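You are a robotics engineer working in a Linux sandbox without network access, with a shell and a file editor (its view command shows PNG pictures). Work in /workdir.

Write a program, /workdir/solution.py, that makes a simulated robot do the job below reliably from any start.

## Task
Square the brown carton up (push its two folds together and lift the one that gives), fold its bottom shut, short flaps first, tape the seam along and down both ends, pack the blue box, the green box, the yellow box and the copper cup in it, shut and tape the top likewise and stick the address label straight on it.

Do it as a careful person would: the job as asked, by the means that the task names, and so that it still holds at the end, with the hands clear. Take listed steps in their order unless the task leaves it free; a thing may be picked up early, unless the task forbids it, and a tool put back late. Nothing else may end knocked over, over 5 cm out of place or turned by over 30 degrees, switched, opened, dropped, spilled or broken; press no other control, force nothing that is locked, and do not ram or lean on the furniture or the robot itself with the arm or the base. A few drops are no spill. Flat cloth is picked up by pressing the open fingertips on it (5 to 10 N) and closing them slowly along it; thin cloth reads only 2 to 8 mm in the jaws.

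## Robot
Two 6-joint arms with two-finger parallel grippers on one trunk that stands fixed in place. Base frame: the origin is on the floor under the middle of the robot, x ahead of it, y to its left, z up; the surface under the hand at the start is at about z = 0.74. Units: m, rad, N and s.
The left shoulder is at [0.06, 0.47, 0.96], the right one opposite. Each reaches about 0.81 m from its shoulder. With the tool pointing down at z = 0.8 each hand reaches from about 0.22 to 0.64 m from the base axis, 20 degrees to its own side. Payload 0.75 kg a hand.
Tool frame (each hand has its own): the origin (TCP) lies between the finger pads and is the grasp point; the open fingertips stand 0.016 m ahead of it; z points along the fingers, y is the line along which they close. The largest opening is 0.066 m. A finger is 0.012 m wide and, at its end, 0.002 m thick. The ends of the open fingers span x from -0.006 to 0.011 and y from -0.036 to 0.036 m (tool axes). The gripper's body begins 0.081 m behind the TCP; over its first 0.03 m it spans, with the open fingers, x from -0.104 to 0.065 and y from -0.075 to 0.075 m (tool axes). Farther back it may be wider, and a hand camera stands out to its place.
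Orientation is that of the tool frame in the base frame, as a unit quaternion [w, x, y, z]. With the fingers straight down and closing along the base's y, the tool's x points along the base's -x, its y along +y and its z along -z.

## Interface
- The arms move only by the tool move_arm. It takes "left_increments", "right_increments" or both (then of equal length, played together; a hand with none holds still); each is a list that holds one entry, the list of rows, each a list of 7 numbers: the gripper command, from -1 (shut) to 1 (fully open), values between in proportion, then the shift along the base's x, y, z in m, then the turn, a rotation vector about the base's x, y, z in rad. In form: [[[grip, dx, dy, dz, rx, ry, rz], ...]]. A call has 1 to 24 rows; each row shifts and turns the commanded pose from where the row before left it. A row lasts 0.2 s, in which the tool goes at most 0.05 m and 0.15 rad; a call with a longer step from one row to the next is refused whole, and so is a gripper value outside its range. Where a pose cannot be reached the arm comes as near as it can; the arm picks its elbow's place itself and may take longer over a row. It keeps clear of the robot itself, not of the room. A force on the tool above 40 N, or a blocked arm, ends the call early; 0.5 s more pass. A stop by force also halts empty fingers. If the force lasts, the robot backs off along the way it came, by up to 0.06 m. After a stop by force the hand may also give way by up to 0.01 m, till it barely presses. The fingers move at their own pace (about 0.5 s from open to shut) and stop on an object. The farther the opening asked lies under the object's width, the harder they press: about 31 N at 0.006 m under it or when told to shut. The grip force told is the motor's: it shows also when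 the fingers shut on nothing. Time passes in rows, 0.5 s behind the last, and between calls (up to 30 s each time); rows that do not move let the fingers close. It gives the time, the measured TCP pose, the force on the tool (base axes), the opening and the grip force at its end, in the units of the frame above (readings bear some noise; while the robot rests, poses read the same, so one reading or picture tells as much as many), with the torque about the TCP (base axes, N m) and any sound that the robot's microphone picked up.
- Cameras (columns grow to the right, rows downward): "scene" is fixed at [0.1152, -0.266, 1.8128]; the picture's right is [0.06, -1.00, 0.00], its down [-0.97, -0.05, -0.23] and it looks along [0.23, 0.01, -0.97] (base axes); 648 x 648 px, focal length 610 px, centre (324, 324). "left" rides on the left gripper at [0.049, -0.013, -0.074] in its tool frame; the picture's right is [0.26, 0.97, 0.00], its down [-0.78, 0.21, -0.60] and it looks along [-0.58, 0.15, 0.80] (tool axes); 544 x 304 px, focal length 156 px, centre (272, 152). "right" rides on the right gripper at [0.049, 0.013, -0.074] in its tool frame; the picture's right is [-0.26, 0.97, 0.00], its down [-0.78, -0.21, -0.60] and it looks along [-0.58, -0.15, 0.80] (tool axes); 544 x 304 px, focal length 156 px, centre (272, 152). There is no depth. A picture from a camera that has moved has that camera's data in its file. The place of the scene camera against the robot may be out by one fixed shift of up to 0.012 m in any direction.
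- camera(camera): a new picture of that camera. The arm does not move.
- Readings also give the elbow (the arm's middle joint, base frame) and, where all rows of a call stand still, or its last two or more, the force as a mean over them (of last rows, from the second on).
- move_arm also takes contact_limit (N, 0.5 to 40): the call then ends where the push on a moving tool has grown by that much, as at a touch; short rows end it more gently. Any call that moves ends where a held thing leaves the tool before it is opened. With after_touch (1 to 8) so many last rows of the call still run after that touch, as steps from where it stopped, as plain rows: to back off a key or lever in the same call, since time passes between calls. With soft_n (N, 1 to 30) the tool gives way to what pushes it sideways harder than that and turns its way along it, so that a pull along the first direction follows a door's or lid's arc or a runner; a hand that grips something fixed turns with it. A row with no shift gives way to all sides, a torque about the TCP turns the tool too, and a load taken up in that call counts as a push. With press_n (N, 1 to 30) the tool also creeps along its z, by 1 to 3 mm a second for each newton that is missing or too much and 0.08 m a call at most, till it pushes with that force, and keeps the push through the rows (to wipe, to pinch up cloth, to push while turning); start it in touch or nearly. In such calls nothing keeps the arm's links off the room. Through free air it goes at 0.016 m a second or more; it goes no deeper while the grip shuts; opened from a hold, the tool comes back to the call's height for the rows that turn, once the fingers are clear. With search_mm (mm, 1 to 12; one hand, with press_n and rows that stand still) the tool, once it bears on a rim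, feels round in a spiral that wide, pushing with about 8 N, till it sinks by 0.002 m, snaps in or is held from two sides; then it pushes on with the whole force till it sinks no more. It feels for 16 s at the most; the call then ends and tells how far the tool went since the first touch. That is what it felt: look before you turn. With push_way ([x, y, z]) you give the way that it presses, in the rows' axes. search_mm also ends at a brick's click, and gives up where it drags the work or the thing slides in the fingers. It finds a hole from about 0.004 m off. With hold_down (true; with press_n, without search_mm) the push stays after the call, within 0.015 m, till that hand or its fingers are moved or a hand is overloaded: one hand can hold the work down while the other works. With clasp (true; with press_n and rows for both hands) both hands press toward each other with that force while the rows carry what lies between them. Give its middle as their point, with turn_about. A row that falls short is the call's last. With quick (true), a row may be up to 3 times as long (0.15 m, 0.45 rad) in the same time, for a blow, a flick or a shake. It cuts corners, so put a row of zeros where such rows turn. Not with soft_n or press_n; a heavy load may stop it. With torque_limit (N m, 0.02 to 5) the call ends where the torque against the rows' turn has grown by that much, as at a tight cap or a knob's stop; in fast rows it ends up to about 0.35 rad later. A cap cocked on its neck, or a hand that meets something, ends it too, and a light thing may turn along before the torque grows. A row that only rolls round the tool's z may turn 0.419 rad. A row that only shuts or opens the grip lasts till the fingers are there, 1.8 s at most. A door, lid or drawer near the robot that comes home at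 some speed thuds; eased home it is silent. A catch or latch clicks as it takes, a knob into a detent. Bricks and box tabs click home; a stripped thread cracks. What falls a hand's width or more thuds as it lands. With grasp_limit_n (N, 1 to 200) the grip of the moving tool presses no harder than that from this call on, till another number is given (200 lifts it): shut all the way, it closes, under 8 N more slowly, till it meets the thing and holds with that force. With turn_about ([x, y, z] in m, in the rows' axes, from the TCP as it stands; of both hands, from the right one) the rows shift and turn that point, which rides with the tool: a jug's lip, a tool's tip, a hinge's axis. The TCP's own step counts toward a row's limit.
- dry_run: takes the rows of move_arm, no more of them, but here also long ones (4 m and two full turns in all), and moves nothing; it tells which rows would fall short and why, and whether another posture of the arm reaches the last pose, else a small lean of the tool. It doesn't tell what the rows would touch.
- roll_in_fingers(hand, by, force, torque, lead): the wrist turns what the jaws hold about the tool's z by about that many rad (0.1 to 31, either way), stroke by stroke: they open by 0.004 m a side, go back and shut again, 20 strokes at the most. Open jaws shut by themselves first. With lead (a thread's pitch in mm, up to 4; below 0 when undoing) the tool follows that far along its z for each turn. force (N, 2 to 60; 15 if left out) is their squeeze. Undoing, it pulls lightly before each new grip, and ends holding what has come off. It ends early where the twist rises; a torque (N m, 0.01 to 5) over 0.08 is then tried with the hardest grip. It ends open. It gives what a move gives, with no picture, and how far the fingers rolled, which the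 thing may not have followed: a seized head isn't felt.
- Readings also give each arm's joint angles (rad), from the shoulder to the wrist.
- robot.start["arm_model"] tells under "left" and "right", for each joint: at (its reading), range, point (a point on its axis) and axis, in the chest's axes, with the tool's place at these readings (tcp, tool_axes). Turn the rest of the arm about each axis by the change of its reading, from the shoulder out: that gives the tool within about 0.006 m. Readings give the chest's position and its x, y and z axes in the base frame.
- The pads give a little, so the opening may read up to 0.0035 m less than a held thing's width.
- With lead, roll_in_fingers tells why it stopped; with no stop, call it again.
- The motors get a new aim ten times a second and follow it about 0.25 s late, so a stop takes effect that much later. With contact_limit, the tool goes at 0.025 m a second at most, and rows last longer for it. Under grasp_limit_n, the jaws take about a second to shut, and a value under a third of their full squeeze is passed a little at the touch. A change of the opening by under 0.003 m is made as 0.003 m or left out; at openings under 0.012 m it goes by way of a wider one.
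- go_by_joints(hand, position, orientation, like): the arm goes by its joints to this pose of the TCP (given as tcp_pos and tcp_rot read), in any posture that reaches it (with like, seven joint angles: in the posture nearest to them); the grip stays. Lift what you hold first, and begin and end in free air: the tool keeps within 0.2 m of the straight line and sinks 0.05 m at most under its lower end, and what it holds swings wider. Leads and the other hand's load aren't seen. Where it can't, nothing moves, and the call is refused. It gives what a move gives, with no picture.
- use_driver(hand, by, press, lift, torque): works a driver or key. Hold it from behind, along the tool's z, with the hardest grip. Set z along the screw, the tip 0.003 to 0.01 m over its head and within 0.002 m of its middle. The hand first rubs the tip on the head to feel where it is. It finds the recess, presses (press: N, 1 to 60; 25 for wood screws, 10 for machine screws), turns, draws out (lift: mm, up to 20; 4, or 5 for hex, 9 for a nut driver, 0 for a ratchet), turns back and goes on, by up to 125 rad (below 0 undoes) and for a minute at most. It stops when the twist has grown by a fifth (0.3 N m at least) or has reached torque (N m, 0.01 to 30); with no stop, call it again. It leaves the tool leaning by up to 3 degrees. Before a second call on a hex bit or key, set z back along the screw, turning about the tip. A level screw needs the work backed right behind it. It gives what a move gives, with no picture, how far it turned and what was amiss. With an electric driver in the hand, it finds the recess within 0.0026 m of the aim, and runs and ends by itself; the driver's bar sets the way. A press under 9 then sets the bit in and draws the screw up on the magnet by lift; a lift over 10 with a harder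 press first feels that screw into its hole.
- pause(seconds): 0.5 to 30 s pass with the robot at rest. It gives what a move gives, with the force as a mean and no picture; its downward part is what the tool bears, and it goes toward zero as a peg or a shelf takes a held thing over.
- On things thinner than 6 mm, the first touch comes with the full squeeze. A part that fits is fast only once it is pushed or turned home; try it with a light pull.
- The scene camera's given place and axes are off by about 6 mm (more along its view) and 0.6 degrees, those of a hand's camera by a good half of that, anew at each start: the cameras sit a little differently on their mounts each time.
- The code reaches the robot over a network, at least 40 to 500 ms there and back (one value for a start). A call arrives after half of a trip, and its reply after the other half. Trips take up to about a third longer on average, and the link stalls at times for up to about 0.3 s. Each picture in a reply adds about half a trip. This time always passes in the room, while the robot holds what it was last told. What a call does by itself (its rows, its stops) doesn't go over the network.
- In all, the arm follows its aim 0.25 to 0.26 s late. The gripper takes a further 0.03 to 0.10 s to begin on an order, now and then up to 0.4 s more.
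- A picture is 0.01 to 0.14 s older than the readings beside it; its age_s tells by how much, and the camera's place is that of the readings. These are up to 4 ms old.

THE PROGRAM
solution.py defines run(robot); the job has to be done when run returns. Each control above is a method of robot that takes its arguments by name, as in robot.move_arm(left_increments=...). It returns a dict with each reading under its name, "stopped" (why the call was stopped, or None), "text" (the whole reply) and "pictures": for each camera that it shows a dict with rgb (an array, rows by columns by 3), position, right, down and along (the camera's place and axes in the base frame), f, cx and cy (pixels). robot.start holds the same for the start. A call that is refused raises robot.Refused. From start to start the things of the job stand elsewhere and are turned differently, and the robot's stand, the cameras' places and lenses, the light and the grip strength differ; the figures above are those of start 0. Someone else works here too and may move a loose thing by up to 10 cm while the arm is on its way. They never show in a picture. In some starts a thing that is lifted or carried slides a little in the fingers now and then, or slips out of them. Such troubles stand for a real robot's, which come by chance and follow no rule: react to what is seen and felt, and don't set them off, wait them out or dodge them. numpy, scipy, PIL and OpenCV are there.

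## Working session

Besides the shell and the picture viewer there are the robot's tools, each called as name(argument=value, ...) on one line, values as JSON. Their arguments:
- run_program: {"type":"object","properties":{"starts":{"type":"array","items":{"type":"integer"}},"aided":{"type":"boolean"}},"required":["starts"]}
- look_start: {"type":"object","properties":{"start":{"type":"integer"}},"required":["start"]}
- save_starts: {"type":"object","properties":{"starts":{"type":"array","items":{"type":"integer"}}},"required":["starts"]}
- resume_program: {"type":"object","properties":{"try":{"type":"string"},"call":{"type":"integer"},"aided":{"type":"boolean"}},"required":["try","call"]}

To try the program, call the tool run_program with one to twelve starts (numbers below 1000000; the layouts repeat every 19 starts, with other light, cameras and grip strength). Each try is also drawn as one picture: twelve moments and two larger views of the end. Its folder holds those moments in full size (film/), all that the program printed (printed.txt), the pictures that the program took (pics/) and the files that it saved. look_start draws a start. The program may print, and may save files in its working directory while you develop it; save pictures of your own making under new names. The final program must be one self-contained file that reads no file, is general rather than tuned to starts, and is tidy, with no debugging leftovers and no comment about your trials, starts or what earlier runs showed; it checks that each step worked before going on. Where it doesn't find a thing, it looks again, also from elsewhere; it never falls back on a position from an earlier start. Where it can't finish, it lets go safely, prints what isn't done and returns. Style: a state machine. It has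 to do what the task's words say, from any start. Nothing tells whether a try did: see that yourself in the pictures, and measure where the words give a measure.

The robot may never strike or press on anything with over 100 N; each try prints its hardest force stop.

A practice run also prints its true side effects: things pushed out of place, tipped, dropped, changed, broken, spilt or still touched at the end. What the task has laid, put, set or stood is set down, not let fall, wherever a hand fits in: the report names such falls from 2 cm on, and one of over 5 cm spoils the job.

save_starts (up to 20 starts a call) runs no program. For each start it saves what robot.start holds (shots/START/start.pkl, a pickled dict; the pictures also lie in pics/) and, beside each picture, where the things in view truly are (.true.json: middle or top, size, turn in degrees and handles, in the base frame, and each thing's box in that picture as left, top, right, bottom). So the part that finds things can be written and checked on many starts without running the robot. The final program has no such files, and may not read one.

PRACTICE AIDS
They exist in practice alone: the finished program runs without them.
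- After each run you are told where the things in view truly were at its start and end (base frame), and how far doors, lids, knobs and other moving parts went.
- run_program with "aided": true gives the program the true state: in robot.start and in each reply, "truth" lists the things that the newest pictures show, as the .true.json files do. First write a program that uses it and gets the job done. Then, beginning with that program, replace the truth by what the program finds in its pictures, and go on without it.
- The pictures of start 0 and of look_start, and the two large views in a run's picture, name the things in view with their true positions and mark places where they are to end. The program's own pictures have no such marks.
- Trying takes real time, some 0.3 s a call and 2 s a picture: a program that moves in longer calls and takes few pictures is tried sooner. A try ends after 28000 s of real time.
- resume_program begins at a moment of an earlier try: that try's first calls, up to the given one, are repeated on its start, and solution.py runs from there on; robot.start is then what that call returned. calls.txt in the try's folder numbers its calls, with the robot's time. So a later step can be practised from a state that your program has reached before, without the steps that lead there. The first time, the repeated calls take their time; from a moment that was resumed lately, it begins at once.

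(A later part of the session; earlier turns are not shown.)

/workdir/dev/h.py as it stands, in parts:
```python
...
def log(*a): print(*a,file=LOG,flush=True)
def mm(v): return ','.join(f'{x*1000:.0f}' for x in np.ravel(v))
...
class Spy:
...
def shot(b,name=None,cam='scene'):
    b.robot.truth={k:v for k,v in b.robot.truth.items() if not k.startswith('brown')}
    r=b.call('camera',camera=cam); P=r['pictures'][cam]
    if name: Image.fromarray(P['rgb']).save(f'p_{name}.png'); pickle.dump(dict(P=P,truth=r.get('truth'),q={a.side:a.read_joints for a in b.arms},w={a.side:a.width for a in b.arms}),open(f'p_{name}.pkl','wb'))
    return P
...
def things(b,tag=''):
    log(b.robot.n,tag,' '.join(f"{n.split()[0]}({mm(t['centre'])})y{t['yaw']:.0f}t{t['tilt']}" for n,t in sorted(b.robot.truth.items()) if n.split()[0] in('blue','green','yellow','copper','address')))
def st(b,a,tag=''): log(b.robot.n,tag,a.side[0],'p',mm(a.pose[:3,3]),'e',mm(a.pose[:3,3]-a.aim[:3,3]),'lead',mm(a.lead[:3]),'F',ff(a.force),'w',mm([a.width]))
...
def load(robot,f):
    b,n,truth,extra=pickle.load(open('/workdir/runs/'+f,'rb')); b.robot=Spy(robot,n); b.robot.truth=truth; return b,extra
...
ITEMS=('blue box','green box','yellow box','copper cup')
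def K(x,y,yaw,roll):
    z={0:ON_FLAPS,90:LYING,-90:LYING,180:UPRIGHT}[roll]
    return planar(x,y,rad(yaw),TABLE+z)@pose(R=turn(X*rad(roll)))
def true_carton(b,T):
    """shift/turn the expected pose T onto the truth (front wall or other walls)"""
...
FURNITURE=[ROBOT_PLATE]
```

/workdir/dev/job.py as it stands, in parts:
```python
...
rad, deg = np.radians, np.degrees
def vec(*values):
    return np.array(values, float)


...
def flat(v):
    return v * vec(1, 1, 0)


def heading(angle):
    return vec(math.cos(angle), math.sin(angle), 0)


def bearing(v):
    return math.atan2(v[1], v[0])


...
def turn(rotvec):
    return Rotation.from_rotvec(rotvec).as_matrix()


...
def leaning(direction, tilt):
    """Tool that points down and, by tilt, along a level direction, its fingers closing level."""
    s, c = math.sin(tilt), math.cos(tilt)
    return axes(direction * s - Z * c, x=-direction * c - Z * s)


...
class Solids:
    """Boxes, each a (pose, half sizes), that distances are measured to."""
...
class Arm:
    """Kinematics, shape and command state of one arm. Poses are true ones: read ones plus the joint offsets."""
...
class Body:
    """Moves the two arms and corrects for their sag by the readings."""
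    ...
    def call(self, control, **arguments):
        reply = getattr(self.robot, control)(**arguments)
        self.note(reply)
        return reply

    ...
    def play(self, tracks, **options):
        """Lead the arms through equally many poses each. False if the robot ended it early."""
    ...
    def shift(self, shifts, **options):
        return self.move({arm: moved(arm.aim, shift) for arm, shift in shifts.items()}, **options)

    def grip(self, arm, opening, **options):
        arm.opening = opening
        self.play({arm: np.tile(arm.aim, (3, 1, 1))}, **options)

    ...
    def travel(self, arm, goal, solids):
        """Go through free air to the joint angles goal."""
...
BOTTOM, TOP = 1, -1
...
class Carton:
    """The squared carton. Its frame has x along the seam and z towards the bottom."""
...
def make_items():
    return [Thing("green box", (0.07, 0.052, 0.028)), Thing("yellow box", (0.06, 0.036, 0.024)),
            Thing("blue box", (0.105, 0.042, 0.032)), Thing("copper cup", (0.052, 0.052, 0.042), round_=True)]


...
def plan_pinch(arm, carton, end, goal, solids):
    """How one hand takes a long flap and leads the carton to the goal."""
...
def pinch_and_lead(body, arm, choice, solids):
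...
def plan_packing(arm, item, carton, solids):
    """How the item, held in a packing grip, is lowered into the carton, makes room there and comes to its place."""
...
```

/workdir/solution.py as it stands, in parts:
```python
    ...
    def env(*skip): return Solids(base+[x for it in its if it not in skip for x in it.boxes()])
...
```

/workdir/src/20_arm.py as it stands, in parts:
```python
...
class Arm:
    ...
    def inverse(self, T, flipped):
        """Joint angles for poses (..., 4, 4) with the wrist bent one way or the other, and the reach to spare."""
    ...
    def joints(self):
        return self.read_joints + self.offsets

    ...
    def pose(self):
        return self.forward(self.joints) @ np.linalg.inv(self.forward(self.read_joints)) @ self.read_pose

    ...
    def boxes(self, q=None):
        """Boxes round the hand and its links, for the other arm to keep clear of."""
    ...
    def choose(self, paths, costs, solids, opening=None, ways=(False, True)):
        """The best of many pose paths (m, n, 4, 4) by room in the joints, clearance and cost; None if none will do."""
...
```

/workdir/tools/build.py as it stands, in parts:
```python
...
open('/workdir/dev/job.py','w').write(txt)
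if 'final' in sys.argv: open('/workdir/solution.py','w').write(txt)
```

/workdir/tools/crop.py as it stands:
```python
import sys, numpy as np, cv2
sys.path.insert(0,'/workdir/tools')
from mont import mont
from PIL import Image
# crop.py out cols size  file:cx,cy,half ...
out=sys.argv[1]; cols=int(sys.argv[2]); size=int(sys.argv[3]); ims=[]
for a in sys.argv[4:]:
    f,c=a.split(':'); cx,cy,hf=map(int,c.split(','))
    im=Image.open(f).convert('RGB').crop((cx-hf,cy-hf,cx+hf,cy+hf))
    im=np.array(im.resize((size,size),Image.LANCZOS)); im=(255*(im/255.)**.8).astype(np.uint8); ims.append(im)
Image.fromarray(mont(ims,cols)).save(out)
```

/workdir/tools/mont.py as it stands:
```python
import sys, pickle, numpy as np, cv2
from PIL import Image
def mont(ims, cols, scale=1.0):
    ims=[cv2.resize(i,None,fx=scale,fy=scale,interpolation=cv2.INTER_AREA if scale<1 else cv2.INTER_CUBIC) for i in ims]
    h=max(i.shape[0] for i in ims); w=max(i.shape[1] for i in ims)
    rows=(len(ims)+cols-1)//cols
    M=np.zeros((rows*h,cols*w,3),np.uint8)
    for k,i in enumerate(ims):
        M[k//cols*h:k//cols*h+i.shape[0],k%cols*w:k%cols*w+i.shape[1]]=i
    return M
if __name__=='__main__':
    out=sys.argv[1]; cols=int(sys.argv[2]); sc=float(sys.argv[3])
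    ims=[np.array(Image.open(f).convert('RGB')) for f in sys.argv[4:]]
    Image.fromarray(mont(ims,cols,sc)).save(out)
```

View /workdir/view/a.png

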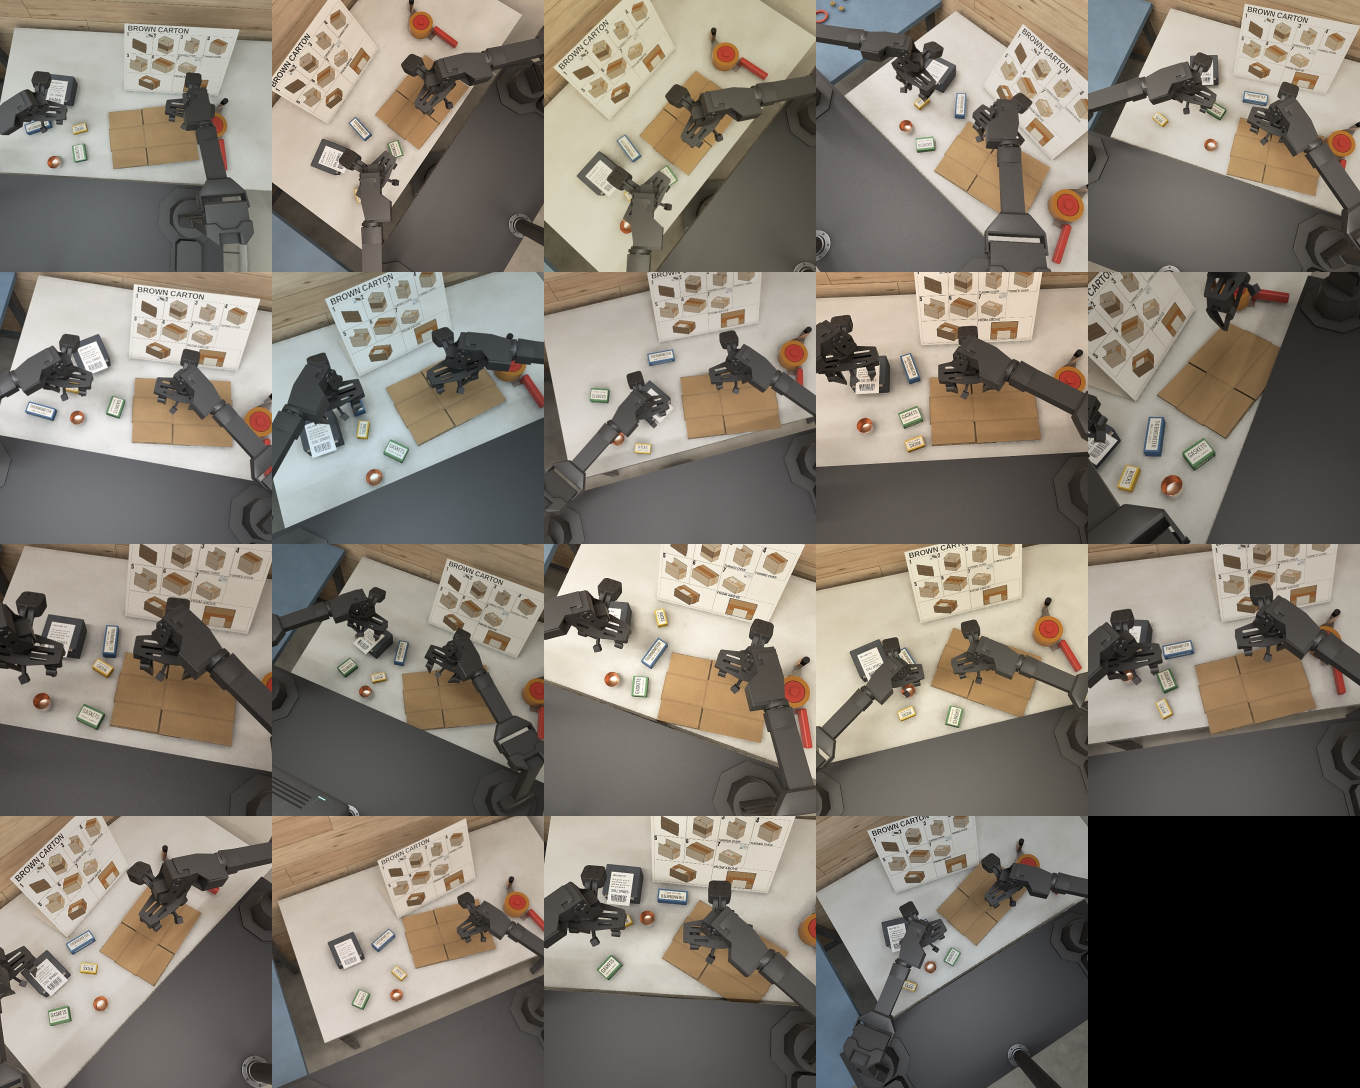

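```bash
cd /workdir; cat > /tmp/t.py <<'E'
import sys,os,time; sys.path.insert(0,'/workdir/dev'); os.chdir('/tmp')
from h import *
R=Arm('right')
for x,y in((.34,-.26),(.36,-.22),(.40,-.26),(.40,-.2),(.44,-.24)):
  print(x,y,[(yaw,min((p:=plan_packing(R,it,Carton(K(x,y,yaw,180)),Solids(FURNITURE))) and round(float(p.score),1) or 0 for it in make_items())) for yaw in(-90,-70,-42,-25,-10,10)])
E
python3 /tmp/t.py; python3 - <<'E'
s=open('solution.py').read()
s=s.replace("    try:\n","""    try:
        g=K(.38,-.22,-20,180); pinch_and_lead(b,R,plan_pinch(R,c,TOP,g,env()),env()+c.boxes()); shot(b); c.T=true_carton(b,g); log('is',mm(c.T[:3,3]),deg(bearing(c.T[:3,0])))
""")
open('solution.py','w').write(s)
E
```

```text
0.34 -0.26 [(-90, 0.6), (-70, 0.3), (-42, 0), (-25, 0.4), (-10, 0.8), (10, 1.0)]
0.36 -0.22 [(-90, 0.9), (-70, 0.5), (-42, 0.4), (-25, 0.6), (-10, 0.9), (10, 1.0)]
0.4 -0.26 [(-90, 0.8), (-70, 0.5), (-42, 0.5), (-25, 0.8), (-10, 1.0), (10, 1.0)]
0.4 -0.2 [(-90, 1.0), (-70, 0.8), (-42, 0.7), (-25, 0.9), (-10, 1.0), (10, 1.0)]
0.44 -0.24 [(-90, 1.0), (-70, 0.8), (-42, 0.8), (-25, 1.0), (-10, 1.0), (10, 1.0)]
```

resume_program(try="071_start6", call=607, aided=true)

```text
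start 6: the program ran to its end; ended at 981 s after 247 calls; force stops 0; side effects: spares cup is still touched; picture: runs/077_start6/film.png
truly, at the start (base frame, m): brown carton middle [0.404, -0.076, 0.742], turned -85.0 degrees; blue box middle [0.508, 0.161, 0.756], turned -2.0 degrees; brown carton inside top [0.359, -0.08, 0.818], turned -85.0 degrees; green box middle [0.279, 0.096, 0.754], turned -139.0 degrees; yellow box middle [0.394, 0.172, 0.752], turned 152.0 degrees; copper cup middle [0.222, 0.193, 0.761], turned -90.0 degrees; address label middle [0.4, 0.306, 0.815], turned -93.0 degrees; brown carton left bottom flap middle [0.316, -0.048, 0.748], turned to 0.0 degrees (shut 90.0, open 0.0); brown carton front bottom flap middle [0.315, -0.084, 0.742], turned to 0.0 degrees (shut 90.0, open 0.0); brown carton left wall middle [0.401, -0.041, 0.748], turned to 2.0 degrees (shut 90.0, open 0.0); label feeder middle [0.426, 0.305, 0.777], turned -93.0 degrees; brown carton back bottom flap middle [0.328, -0.233, 0.751], turned to 0.0 degrees (shut 90.0, open 0.0); brown carton back wall middle [0.416, -0.225, 0.751], turned to 178.0 degrees (shut 90.0, open 0.0); brown carton left top flap middle [0.486, -0.034, 0.748], turned to 0.0 degrees (shut 90.0, open 0.0); brown carton front top flap middle [0.492, -0.069, 0.742], turned to 0.0 degrees (shut 90.0, open 0.0); brown carton back top flap middle [0.505, -0.218, 0.751], turned to 0.0 degrees (shut 90.0, open 0.0)
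truly, at the end (base frame, m): brown carton middle [0.396, -0.151, 0.792], turned -22.0 degrees; blue box middle [0.388, -0.23, 0.762], turned -126.0 degrees; brown carton inside top [0.367, -0.222, 0.748], turned -22.0 degrees; green box middle [0.338, -0.189, 0.761], turned 77.0 degrees; yellow box middle [0.441, -0.228, 0.759], turned -129.0 degrees; copper cup middle [0.36, 0.037, 0.761], turned 2.0 degrees; address label middle [0.4, 0.306, 0.815], turned -93.0 degrees; brown carton front top flap middle [0.394, -0.154, 0.881], turned to 4.9 degrees (shut 90.0, open 0.0); brown carton front bottom flap middle [0.381, -0.187, 0.742], turned to 89.9 degrees (shut 90.0, open 0.0); brown carton left wall middle [0.263, -0.18, 0.793], turned to 90.0 degrees (shut 90.0, open 0.0); brown carton left bottom flap middle [0.298, -0.195, 0.746], turned to 89.7 degrees (shut 90.0, open 0.0); brown carton left top flap middle [0.263, -0.18, 0.877], turned to -0.0 degrees (shut 90.0, open 0.0); brown carton back bottom flap middle [0.352, -0.258, 0.742], turned to 89.9 degrees (shut 90.0, open 0.0); brown carton right bottom flap middle [0.435, -0.25, 0.746], turned to 89.7 degrees (shut 90.0, open 0.0); label feeder middle [0.426, 0.305, 0.777], turned -93.0 degrees; brown carton right wall middle [0.47, -0.265, 0.793], turned to 90.0 degrees (shut 90.0, open 0.0)
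truly, parts that move: brown carton left bottom flap turns from 90 (shut) to 0 (open) degrees: 0 at the start, 0 to 89.7 on the way, 89.7 at the end; brown carton front bottom flap turns from 90 (shut) to 0 (open) degrees: 0 at the start, 0 to 90 on the way, 89.9 at the end; brown carton left wall turns from 90 (shut) to 0 (open) degrees: 2 at the start, 2 to 90 on the way, 90 at the end; brown carton back bottom flap turns from 90 (shut) to 0 (open) degrees: 0 at the start, 0 to 89.9 on the way, 89.9 at the end; brown carton back wall turns from 90 (shut) to 0 (open) degrees: 178 at the start, 90 to 178 on the way, 90 at the end; brown carton left top flap turns from 90 (shut) to 0 (open) degrees: 0 at the start, 0 to 1.2 on the way, -0 at the end; brown carton front top flap turns from 90 (shut) to 0 (open) degrees: 0 at the start, 0 to 4.9 on the way, 4.9 at the end; brown carton back top flap turns from 90 (shut) to 0 (open) degrees: 0 at the start, -1.8 to 0 on the way, -1 at the end
```

```bash
cd /workdir; cd $(ls -d runs/*|tail -1); cut -c1-220 log.txt; python3 ../../tools/crop.py /workdir/view/a.png 4 280 $(for f in gree yell blue copp; do [ -f p_$f.png ] && echo p_$f.png:455,310,120; done)
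```

```text
is 382,-217,793 -19.999999999999996
green box 1.0 0.0501
681  r p 364,-173,803 e 1,1,-1 lead 1,2,0 F -2,-1,5 w 50
684  r p 362,-173,798 e -1,0,-1 lead 0,-0,-2 F 0,0,1 w 62
690 381,-220 ('g', '-31,21,14', -82)
yellow box 0.93 0.0348
748  r p 423,-198,803 e -0,-0,-1 lead 6,1,4 F -7,-3,2 w 34
750  r p 423,-199,799 e -1,-1,-0 lead 6,1,4 F -2,-1,0 w 46
756 367,-221 ('g', '-40,20,14', -75) ('y', '40,32,12', 84)
blue box 0.71 0.0405
811  r p 413,-203,803 e 0,-0,-0 lead 6,2,16 F 7,4,-5 w 40
814  r p 414,-201,803 e 1,2,4 lead 5,2,12 F -3,-1,0 w 52
820 367,-223 ('g', '-39,20,14', -81) ('y', '71,23,12', 73) ('b', '22,1,15', 76)
SETBACK the copper cup is not between the fingers
854  c(396,-151,792)y-22t90 kbf(352,-258,742)=90 fbf(381,-187,742)=90 ftf(394,-154,881)=5 lbf(298,-195,746)=90 ltf(263,-180,877)=-0 lw(263,-180,793)=90 rbf(435,-250,746)=90 rw(470,-265,793)=90
```

View /workdir/view/a.png

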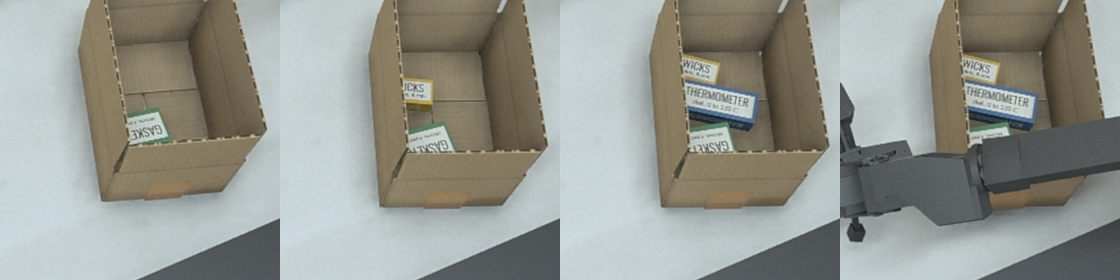

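```bash
cd /workdir; d=$(ls -d runs/*|tail -1); ls $d/film $d/pics | tr '\n' ' ' | cut -c1-600; tail -4 $d/calls.txt | cut -c1-200
```

```text
runs/077_start6/film: 00_696s.png 01_696s.png 02_719s.png 03_787s.png 04_789s.png 05_817s.png 06_861s.png 07_865s.png 08_894s.png 09_941s.png 10_966s.png 11_981s.png  runs/077_start6/pics: 681_scene.json 681_scene.png 682_scene.json 682_scene.png 701_scene.json 701_scene.png 704_scene.json 704_scene.png 726_scene.json 726_scene.png 764_scene.json 764_scene.png 765_scene.json 765_scene.png 766_scene.json 766_scene.png 789_scene.json 789_scene.png 831_scene.json 831_scene.png 832_scene.json 832_scene.png 833_scene.json 833_scene.png 854_scene.json 854_scene.png 895_scene.json 895_scene.png 896_s
851 978.6 s move_arm
852 979.5 s move_arm
853 981.2 s move_arm
854 981.3 s camera
```

```bash
cd /workdir; d=$(ls -d runs/*|tail -1); python3 -c "
from PIL import Image
im=Image.open('$d/film/11_981s.png'); print(im.size); im.thumbnail((900,900)); im.save('view/a.png')"
```

```text
(640, 400)
```

View /workdir/view/a.png

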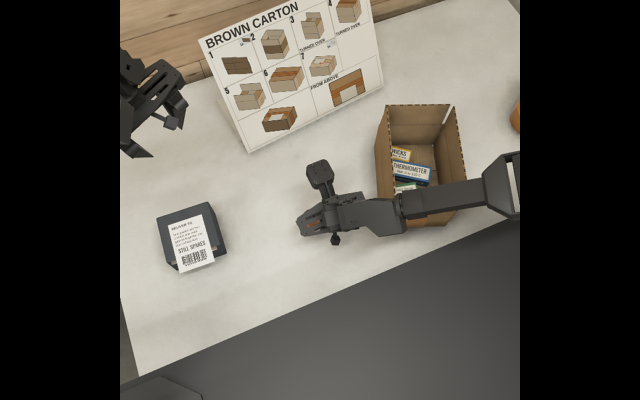

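```bash
cd /workdir; cat > solution.py <<'E'
import sys; sys.path.insert(0,'/workdir/dev')
from h import *
def run(robot):
    s=Spy(robot,853); s.start=s.pause(seconds=.5); b=Body(s); L,R=b.arms; R.opening=0; L.opening=.06
    st(b,R); log(mm(R.tip),R.pose[:3,2]); shot(b,'a','right'); things(b)
    b.grip(R,.066); b.shift({R:Z*.06}); shot(b,'b','right'); things(b)
E
```

```text
(no output)
```

resume_program(try="077_start6", call=853, aided=true)

```text
start 6: the program ran to its end; ended at 986 s after 5 calls; force stops 0; side effects: none; picture: runs/078_start6/film.png
truly, at the start (base frame, m): brown carton middle [0.404, -0.076, 0.742], turned -85.0 degrees; blue box middle [0.508, 0.161, 0.756], turned -2.0 degrees; brown carton inside top [0.359, -0.08, 0.818], turned -85.0 degrees; green box middle [0.279, 0.096, 0.754], turned -139.0 degrees; yellow box middle [0.394, 0.172, 0.752], turned 152.0 degrees; copper cup middle [0.222, 0.193, 0.761], turned -90.0 degrees; address label middle [0.4, 0.306, 0.815], turned -93.0 degrees; brown carton left bottom flap middle [0.316, -0.048, 0.748], turned to 0.0 degrees (shut 90.0, open 0.0); brown carton front bottom flap middle [0.315, -0.084, 0.742], turned to 0.0 degrees (shut 90.0, open 0.0); brown carton left wall middle [0.401, -0.041, 0.748], turned to 2.0 degrees (shut 90.0, open 0.0); label feeder middle [0.426, 0.305, 0.777], turned -93.0 degrees; brown carton back bottom flap middle [0.328, -0.233, 0.751], turned to 0.0 degrees (shut 90.0, open 0.0); brown carton back wall middle [0.416, -0.225, 0.751], turned to 178.0 degrees (shut 90.0, open 0.0); brown carton left top flap middle [0.486, -0.034, 0.748], turned to 0.0 degrees (shut 90.0, open 0.0); brown carton front top flap middle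 [0.492, -0.069, 0.742], turned to 0.0 degrees (shut 90.0, open 0.0); brown carton back top flap middle [0.505, -0.218, 0.751], turned to 0.0 degrees (shut 90.0, open 0.0)
truly, at the end (base frame, m): brown carton middle [0.396, -0.151, 0.792], turned -22.0 degrees; blue box middle [0.388, -0.23, 0.762], turned -126.0 degrees; brown carton inside top [0.367, -0.222, 0.748], turned -22.0 degrees; green box middle [0.338, -0.189, 0.761], turned 77.0 degrees; yellow box middle [0.441, -0.228, 0.759], turned -129.0 degrees; copper cup middle [0.347, 0.042, 0.761], turned -4.0 degrees; address label middle [0.4, 0.306, 0.815], turned -93.0 degrees; brown carton front top flap middle [0.394, -0.154, 0.881], turned to 4.9 degrees (shut 90.0, open 0.0); brown carton left wall middle [0.263, -0.18, 0.793], turned to 90.0 degrees (shut 90.0, open 0.0); brown carton front bottom flap middle [0.381, -0.187, 0.742], turned to 89.9 degrees (shut 90.0, open 0.0); brown carton left top flap middle [0.263, -0.18, 0.877], turned to -0.0 degrees (shut 90.0, open 0.0); brown carton left bottom flap middle [0.298, -0.195, 0.746], turned to 89.7 degrees (shut 90.0, open 0.0); brown carton back bottom flap middle [0.352, -0.258, 0.742], turned to 89.9 degrees (shut 90.0, open 0.0); brown carton right bottom flap middle [0.435, -0.25, 0.746], turned to 89.7 degrees (shut 90.0, open 0.0); brown carton right wall middle [0.47, -0.265, 0.793], turned to 90.0 degrees (shut 90.0, open 0.0); brown carton back wall middle [0.338, -0.294, 0.793], turned to 90.0 degrees (shut 90.0, open 0.0)
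truly, parts that move: brown carton left bottom flap turns from 90 (shut) to 0 (open) degrees: 0 at the start, 0 to 89.7 on the way, 89.7 at the end; brown carton front bottom flap turns from 90 (shut) to 0 (open) degrees: 0 at the start, 0 to 90 on the way, 89.9 at the end; brown carton left wall turns from 90 (shut) to 0 (open) degrees: 2 at the start, 2 to 90 on the way, 90 at the end; brown carton back bottom flap turns from 90 (shut) to 0 (open) degrees: 0 at the start, 0 to 89.9 on the way, 89.9 at the end; brown carton back wall turns from 90 (shut) to 0 (open) degrees: 178 at the start, 90 to 178 on the way, 90 at the end; brown carton left top flap turns from 90 (shut) to 0 (open) degrees: 0 at the start, 0 to 1.2 on the way, -0 at the end; brown carton front top flap turns from 90 (shut) to 0 (open) degrees: 0 at the start, 0 to 4.9 on the way, 4.9 at the end; brown carton back top flap turns from 90 (shut) to 0 (open) degrees: 0 at the start, -1.8 to 0 on the way, -1 at the end
```

```bash
cd /workdir; cd $(ls -d runs/*|tail -1); cut -c1-220 log.txt; python3 ../../tools/mont.py /workdir/view/a.png 2 1 p_a.png p_b.png
```

```text
854  r p 362,5,798 e 0,0,0 lead 0,0,0 F -1,-6,18 w 0
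366,5,782 [ 0.4066  0.0292 -0.9131]
855  address(400,306,815)y-93t0 blue(388,-230,762)y-126t4 copper(360,37,761)y2t1 green(338,-189,761)y77t0 yellow(441,-228,759)y-129t0
858  address(400,306,815)y-93t0 blue(388,-230,762)y-126t4 copper(347,42,761)y-4t0 green(338,-189,761)y77t0 yellow(441,-228,759)y-129t0
```

View /workdir/view/a.png

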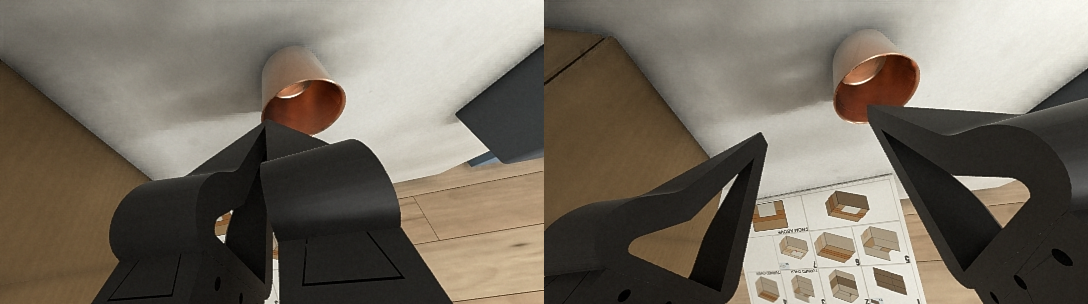

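```bash
cd /workdir
cat > solution.py <<'E'
import sys; sys.path.insert(0,'/workdir/dev')
from h import *
def run(robot):
    b=Body(Spy(robot)); L,R=b.arms; D=[]; HOME=vec(-.6,-.6,1.9,0,1.84,0)
    def rec(cam):
        r=b.call('camera',camera=cam); D.append(dict(cam=cam,P=r['pictures'][cam],q={a.side:a.read_joints for a in b.arms},T={a.side:a.read_pose for a in b.arms},w={a.side:a.width for a in b.arms},F={a.side:a.force for a in b.arms}))
    env=Solids(FURNITURE+[(pose((.5,0,.74)),(.5,.8,.09)),(pose((.75,-.2,.87),turn(Y*.3)),(.14,.3,.2))])
    for a in b.arms: b.travel(a,HOME,env)
    rec('scene'); Tt=b.robot.truth; t=Tt['brown carton']; C=vec(*t['centre'])+heading(rad(t['yaw']))*.075
    I=np.mean([Tt[n]['centre'] for n in ITEMS if n in Tt],0); rng=np.random.default_rng(int(C[0]*1e4))
    for a,tg in((R,C),(L,(C+heading(rad(t['yaw']))*-.13+I)/2)):
        k=0; b.grip(a,.066)
        while k<12:
            az=bearing(tg-a.shoulder)+rng.uniform(-1.6,1.6); tilt=rng.uniform(0,1.05); Rm=leaning(heading(az),tilt)@turn(Z*rng.uniform(-1.7,1.7)*(k%2))
            T=pose(tg+flat(rng.normal(0,.03,3))-Rm[:,2]*rng.uniform(.13,.2)/math.cos(tilt),Rm); ch=a.choose(T[None,None],np.zeros(1),env)
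            if not ch or ch.score<.6: continue
            try: b.travel(a,ch.joints[0],env)
            except Setback as e: log(e); continue
            b.play({a:np.tile(a.aim,(2,1,1))}); rec(a.side); k+=1
            if k==6: b.grip(a,.04)
        if a is R:
            for p in((.33,-.5,.98),(.3,-.62,.98)):
                b.grip(a,.066); b.travel(a,a.inverse(pose(p,leaning(X,0)),False)[0],env); rec('right')
        b.travel(a,HOME,env)
    pickle.dump(dict(D=D,truth=b.robot.truth),open('data.pkl','wb'))
E
```

```text
(no output)
```

run_program(starts=[9,21,30], aided=true)

```text
start 9: the program ran to its end; ended at 147 s after 132 calls; force stops 0; side effects: none; picture: runs/079_start9/film.png
truly, at the start (base frame, m): brown carton middle [0.333, -0.102, 0.742], turned -105.0 degrees; blue box middle [0.419, 0.099, 0.756], turned 110.0 degrees; brown carton inside top [0.29, -0.091, 0.818], turned -105.0 degrees; green box middle [0.287, 0.105, 0.754], turned -121.0 degrees; yellow box middle [0.427, 0.227, 0.752], turned 97.0 degrees; copper cup middle [0.311, 0.212, 0.761], turned -137.0 degrees; address label middle [0.541, 0.191, 0.815], turned -101.0 degrees; label feeder middle [0.566, 0.186, 0.777], turned -101.0 degrees; brown carton left bottom flap middle [0.26, -0.047, 0.748], turned to 0.0 degrees (shut 90.0, open 0.0); brown carton left wall middle [0.342, -0.068, 0.748], turned to 2.0 degrees (shut 90.0, open 0.0); brown carton front bottom flap middle [0.247, -0.08, 0.742], turned to 0.0 degrees (shut 90.0, open 0.0); brown carton back bottom flap middle [0.209, -0.225, 0.751], turned to 0.0 degrees (shut 90.0, open 0.0); brown carton left top flap middle [0.424, -0.09, 0.748], turned to 0.0 degrees (shut 90.0, open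 0.0); brown carton back wall middle [0.295, -0.247, 0.751], turned to 178.0 degrees (shut 90.0, open 0.0); brown carton front top flap middle [0.419, -0.125, 0.742], turned to 0.0 degrees (shut 90.0, open 0.0); brown carton back top flap middle [0.381, -0.27, 0.751], turned to 0.0 degrees (shut 90.0, open 0.0)
truly, at the end (base frame, m): brown carton middle [0.333, -0.102, 0.742], turned -105.0 degrees; blue box middle [0.419, 0.099, 0.756], turned 110.0 degrees; brown carton inside top [0.29, -0.091, 0.818], turned -105.0 degrees; green box middle [0.287, 0.105, 0.754], turned -121.0 degrees; yellow box middle [0.427, 0.227, 0.752], turned 97.0 degrees; copper cup middle [0.311, 0.212, 0.761], turned -137.0 degrees; address label middle [0.541, 0.191, 0.815], turned -101.0 degrees; red tape gun middle [0.369, -0.511, 0.769], turned 7.0 degrees
truly, parts that move: brown carton left bottom flap turns from 90 (shut) to 0 (open) degrees: 0 at the start, 0 to 0 on the way, 0 at the end; brown carton left wall turns from 90 (shut) to 0 (open) degrees: 2 at the start, 2 to 2 on the way, 2 at the end; brown carton front bottom flap turns from 90 (shut) to 0 (open) degrees: 0 at the start, 0 to 0 on the way, 0 at the end; brown carton back bottom flap turns from 90 (shut) to 0 (open) degrees: 0 at the start, 0 to 0 on the way, 0 at the end; brown carton left top flap turns from 90 (shut) to 0 (open) degrees: 0 at the start, 0 to 0 on the way, 0 at the end; brown carton back wall turns from 90 (shut) to 0 (open) degrees: 178 at the start, 178 to 178 on the way, 178 at the end; brown carton front top flap turns from 90 (shut) to 0 (open) degrees: 0 at the start, 0 to 0 on the way, 0 at the end; brown carton back top flap turns from 90 (shut) to 0 (open) degrees: 0 at the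 start, 0 to 0 on the way, 0 at the end

start 21: the program ran to its end; ended at 142 s after 114 calls; force stops 0; side effects: none; picture: runs/079_start21/film.png
truly, at the start (base frame, m): brown carton middle [0.42, -0.125, 0.742], turned -90.0 degrees; blue box middle [0.539, 0.047, 0.756], turned -13.0 degrees; brown carton inside top [0.375, -0.125, 0.818], turned -90.0 degrees; green box middle [0.354, 0.036, 0.754], turned -15.0 degrees; yellow box middle [0.414, 0.164, 0.752], turned -107.0 degrees; copper cup middle [0.351, 0.262, 0.761], turned -135.0 degrees; address label middle [0.52, 0.185, 0.815], turned -90.0 degrees; label feeder middle [0.546, 0.185, 0.777], turned -90.0 degrees; brown carton left bottom flap middle [0.335, -0.09, 0.748], turned to 0.0 degrees (shut 90.0, open 0.0); brown carton front bottom flap middle [0.331, -0.125, 0.742], turned to 0.0 degrees (shut 90.0, open 0.0); brown carton left wall middle [0.42, -0.09, 0.748], turned to 2.0 degrees (shut 90.0, open 0.0); brown carton back bottom flap middle [0.331, -0.275, 0.751], turned to 0.0 degrees (shut 90.0, open 0.0); brown carton left top flap middle [0.505, -0.09, 0.748], turned to 0.0 degrees (shut 90.0, open 0.0); brown carton back wall middle [0.42, -0.275, 0.751], turned to 178.0 degrees (shut 90.0, open 0.0); brown carton front top flap middle [0.509, -0.125, 0.742], turned to 0.0 degrees (shut 90.0, open 0.0); brown carton back top flap middle [0.509, -0.275, 0.751], turned to 0.0 degrees (shut 90.0, open 0.0)
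truly, at the end (base frame, m): blue box middle [0.539, 0.047, 0.756], turned -13.0 degrees; brown carton inside top [0.375, -0.125, 0.818], turned -90.0 degrees; green box middle [0.354, 0.036, 0.754], turned -15.0 degrees; yellow box middle [0.414, 0.164, 0.752], turned -107.0 degrees; copper cup middle [0.351, 0.262, 0.761], turned -135.0 degrees; address label middle [0.52, 0.185, 0.815], turned -90.0 degrees; red tape gun middle [0.449, -0.511, 0.769], turned 2.0 degrees
truly, parts that move: brown carton left bottom flap turns from 90 (shut) to 0 (open) degrees: 0 at the start, 0 to 0 on the way, 0 at the end; brown carton front bottom flap turns from 90 (shut) to 0 (open) degrees: 0 at the start, 0 to 0 on the way, 0 at the end; brown carton left wall turns from 90 (shut) to 0 (open) degrees: 2 at the start, 2 to 2 on the way, 2 at the end; brown carton back bottom flap turns from 90 (shut) to 0 (open) degrees: 0 at the start, 0 to 0 on the way, 0 at the end; brown carton left top flap turns from 90 (shut) to 0 (open) degrees: 0 at the start, 0 to 0 on the way, 0 at the end; brown carton back wall turns from 90 (shut) to 0 (open) degrees: 178 at the start, 178 to 178 on the way, 178 at the end; brown carton front top flap turns from 90 (shut) to 0 (open) degrees: 0 at the start, 0 to 0 on the way, 0 at the end; brown carton back top flap turns from 90 (shut) to 0 (open) degrees: 0 at the start, 0 to 0 on the way, 0 at the end

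start 30: the program ran to its end; ended at 164 s after 109 calls; force stops 0; side effects: none; picture: runs/079_start30/film.png
truly, at the start (base frame, m): brown carton middle [0.329, -0.091, 0.742], turned -60.0 degrees; blue box middle [0.467, 0.103, 0.756], turned 11.0 degrees; brown carton inside top [0.291, -0.113, 0.818], turned -60.0 degrees; green box middle [0.312, 0.284, 0.754], turned 156.0 degrees; yellow box middle [0.325, 0.145, 0.752], turned 127.0 degrees; copper cup middle [0.24, 0.16, 0.761], turned -77.0 degrees; address label middle [0.443, 0.242, 0.815], turned -108.0 degrees; brown carton left wall middle [0.312, -0.061, 0.748], turned to 2.0 degrees (shut 90.0, open 0.0); brown carton left top flap middle [0.385, -0.018, 0.748], turned to 0.0 degrees (shut 90.0, open 0.0); brown carton left bottom flap middle [0.238, -0.103, 0.748], turned to 0.0 degrees (shut 90.0, open 0.0); brown carton front top flap middle [0.406, -0.047, 0.742], turned to 0.0 degrees (shut 90.0, open 0.0); brown carton front bottom flap middle [0.252, -0.136, 0.742], turned to 0.0 degrees (shut 90.0, open 0.0); brown carton back wall middle [0.404, -0.221, 0.751], turned to 178.0 degrees (shut 90.0, open 0.0); brown carton back top flap middle [0.481, -0.177, 0.751], turned to 0.0 degrees (shut 90.0, open 0.0); brown carton back bottom flap middle [0.327, -0.265, 0.751], turned to 0.0 degrees (shut 90.0, open 0.0); label feeder middle [0.468, 0.234, 0.777], turned -108.0 degrees
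truly, at the end (base frame, m): brown carton middle [0.329, -0.091, 0.742], turned -60.0 degrees; blue box middle [0.467, 0.103, 0.756], turned 11.0 degrees; brown carton inside top [0.291, -0.113, 0.818], turned -60.0 degrees; green box middle [0.312, 0.284, 0.754], turned 156.0 degrees; yellow box middle [0.325, 0.145, 0.752], turned 127.0 degrees; copper cup middle [0.24, 0.16, 0.761], turned -77.0 degrees; address label middle [0.443, 0.242, 0.815], turned -108.0 degrees
truly, parts that move: brown carton left wall turns from 90 (shut) to 0 (open) degrees: 2 at the start, 2 to 2 on the way, 2 at the end; brown carton left top flap turns from 90 (shut) to 0 (open) degrees: 0 at the start, 0 to 0 on the way, 0 at the end; brown carton left bottom flap turns from 90 (shut) to 0 (open) degrees: 0 at the start, 0 to 0 on the way, 0 at the end; brown carton front top flap turns from 90 (shut) to 0 (open) degrees: 0 at the start, 0 to 0 on the way, 0 at the end; brown carton front bottom flap turns from 90 (shut) to 0 (open) degrees: 0 at the start, 0 to 0 on the way, 0 at the end; brown carton back wall turns from 90 (shut) to 0 (open) degrees: 178 at the start, 178 to 178 on the way, 178 at the end; brown carton back top flap turns from 90 (shut) to 0 (open) degrees: 0 at the start, 0 to 0 on the way, 0 at the end; brown carton back bottom flap turns from 90 (shut) to 0 (open) degrees: 0 at the start, 0 to 0 on the way, 0 at the end
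```

```bash
cd /workdir; for d in $(ls -d runs/*|tail -3); do echo $d; head -3 $d/log.txt | cut -c1-150; done; python3 - <<'E'
import pickle,glob,numpy as np
from PIL import Image
d=pickle.load(open(sorted(glob.glob('/workdir/runs/*/data.pkl'))[-2],'rb'))['D']
ims=[Image.fromarray(d[i]['P']['rgb']) for i in (1,2,8,13,15,16,20,22)]
W=Image.new('RGB',(400*3,224*3)); 
for k,im in enumerate(ims[:6]): W.paste(im.resize((400,224)),(400*(k%2),224*(k//2)))
W.paste(Image.fromarray(d[0]['P']['rgb']).resize((400,400)),(800,0)); W.paste(ims[7].resize((400,224)),(800,448)); W.save('view/a.png')
E
```

```text
runs/079_start21
runs/079_start30
runs/079_start9
the right arm refused a move: it found no way there; nothing moved
```

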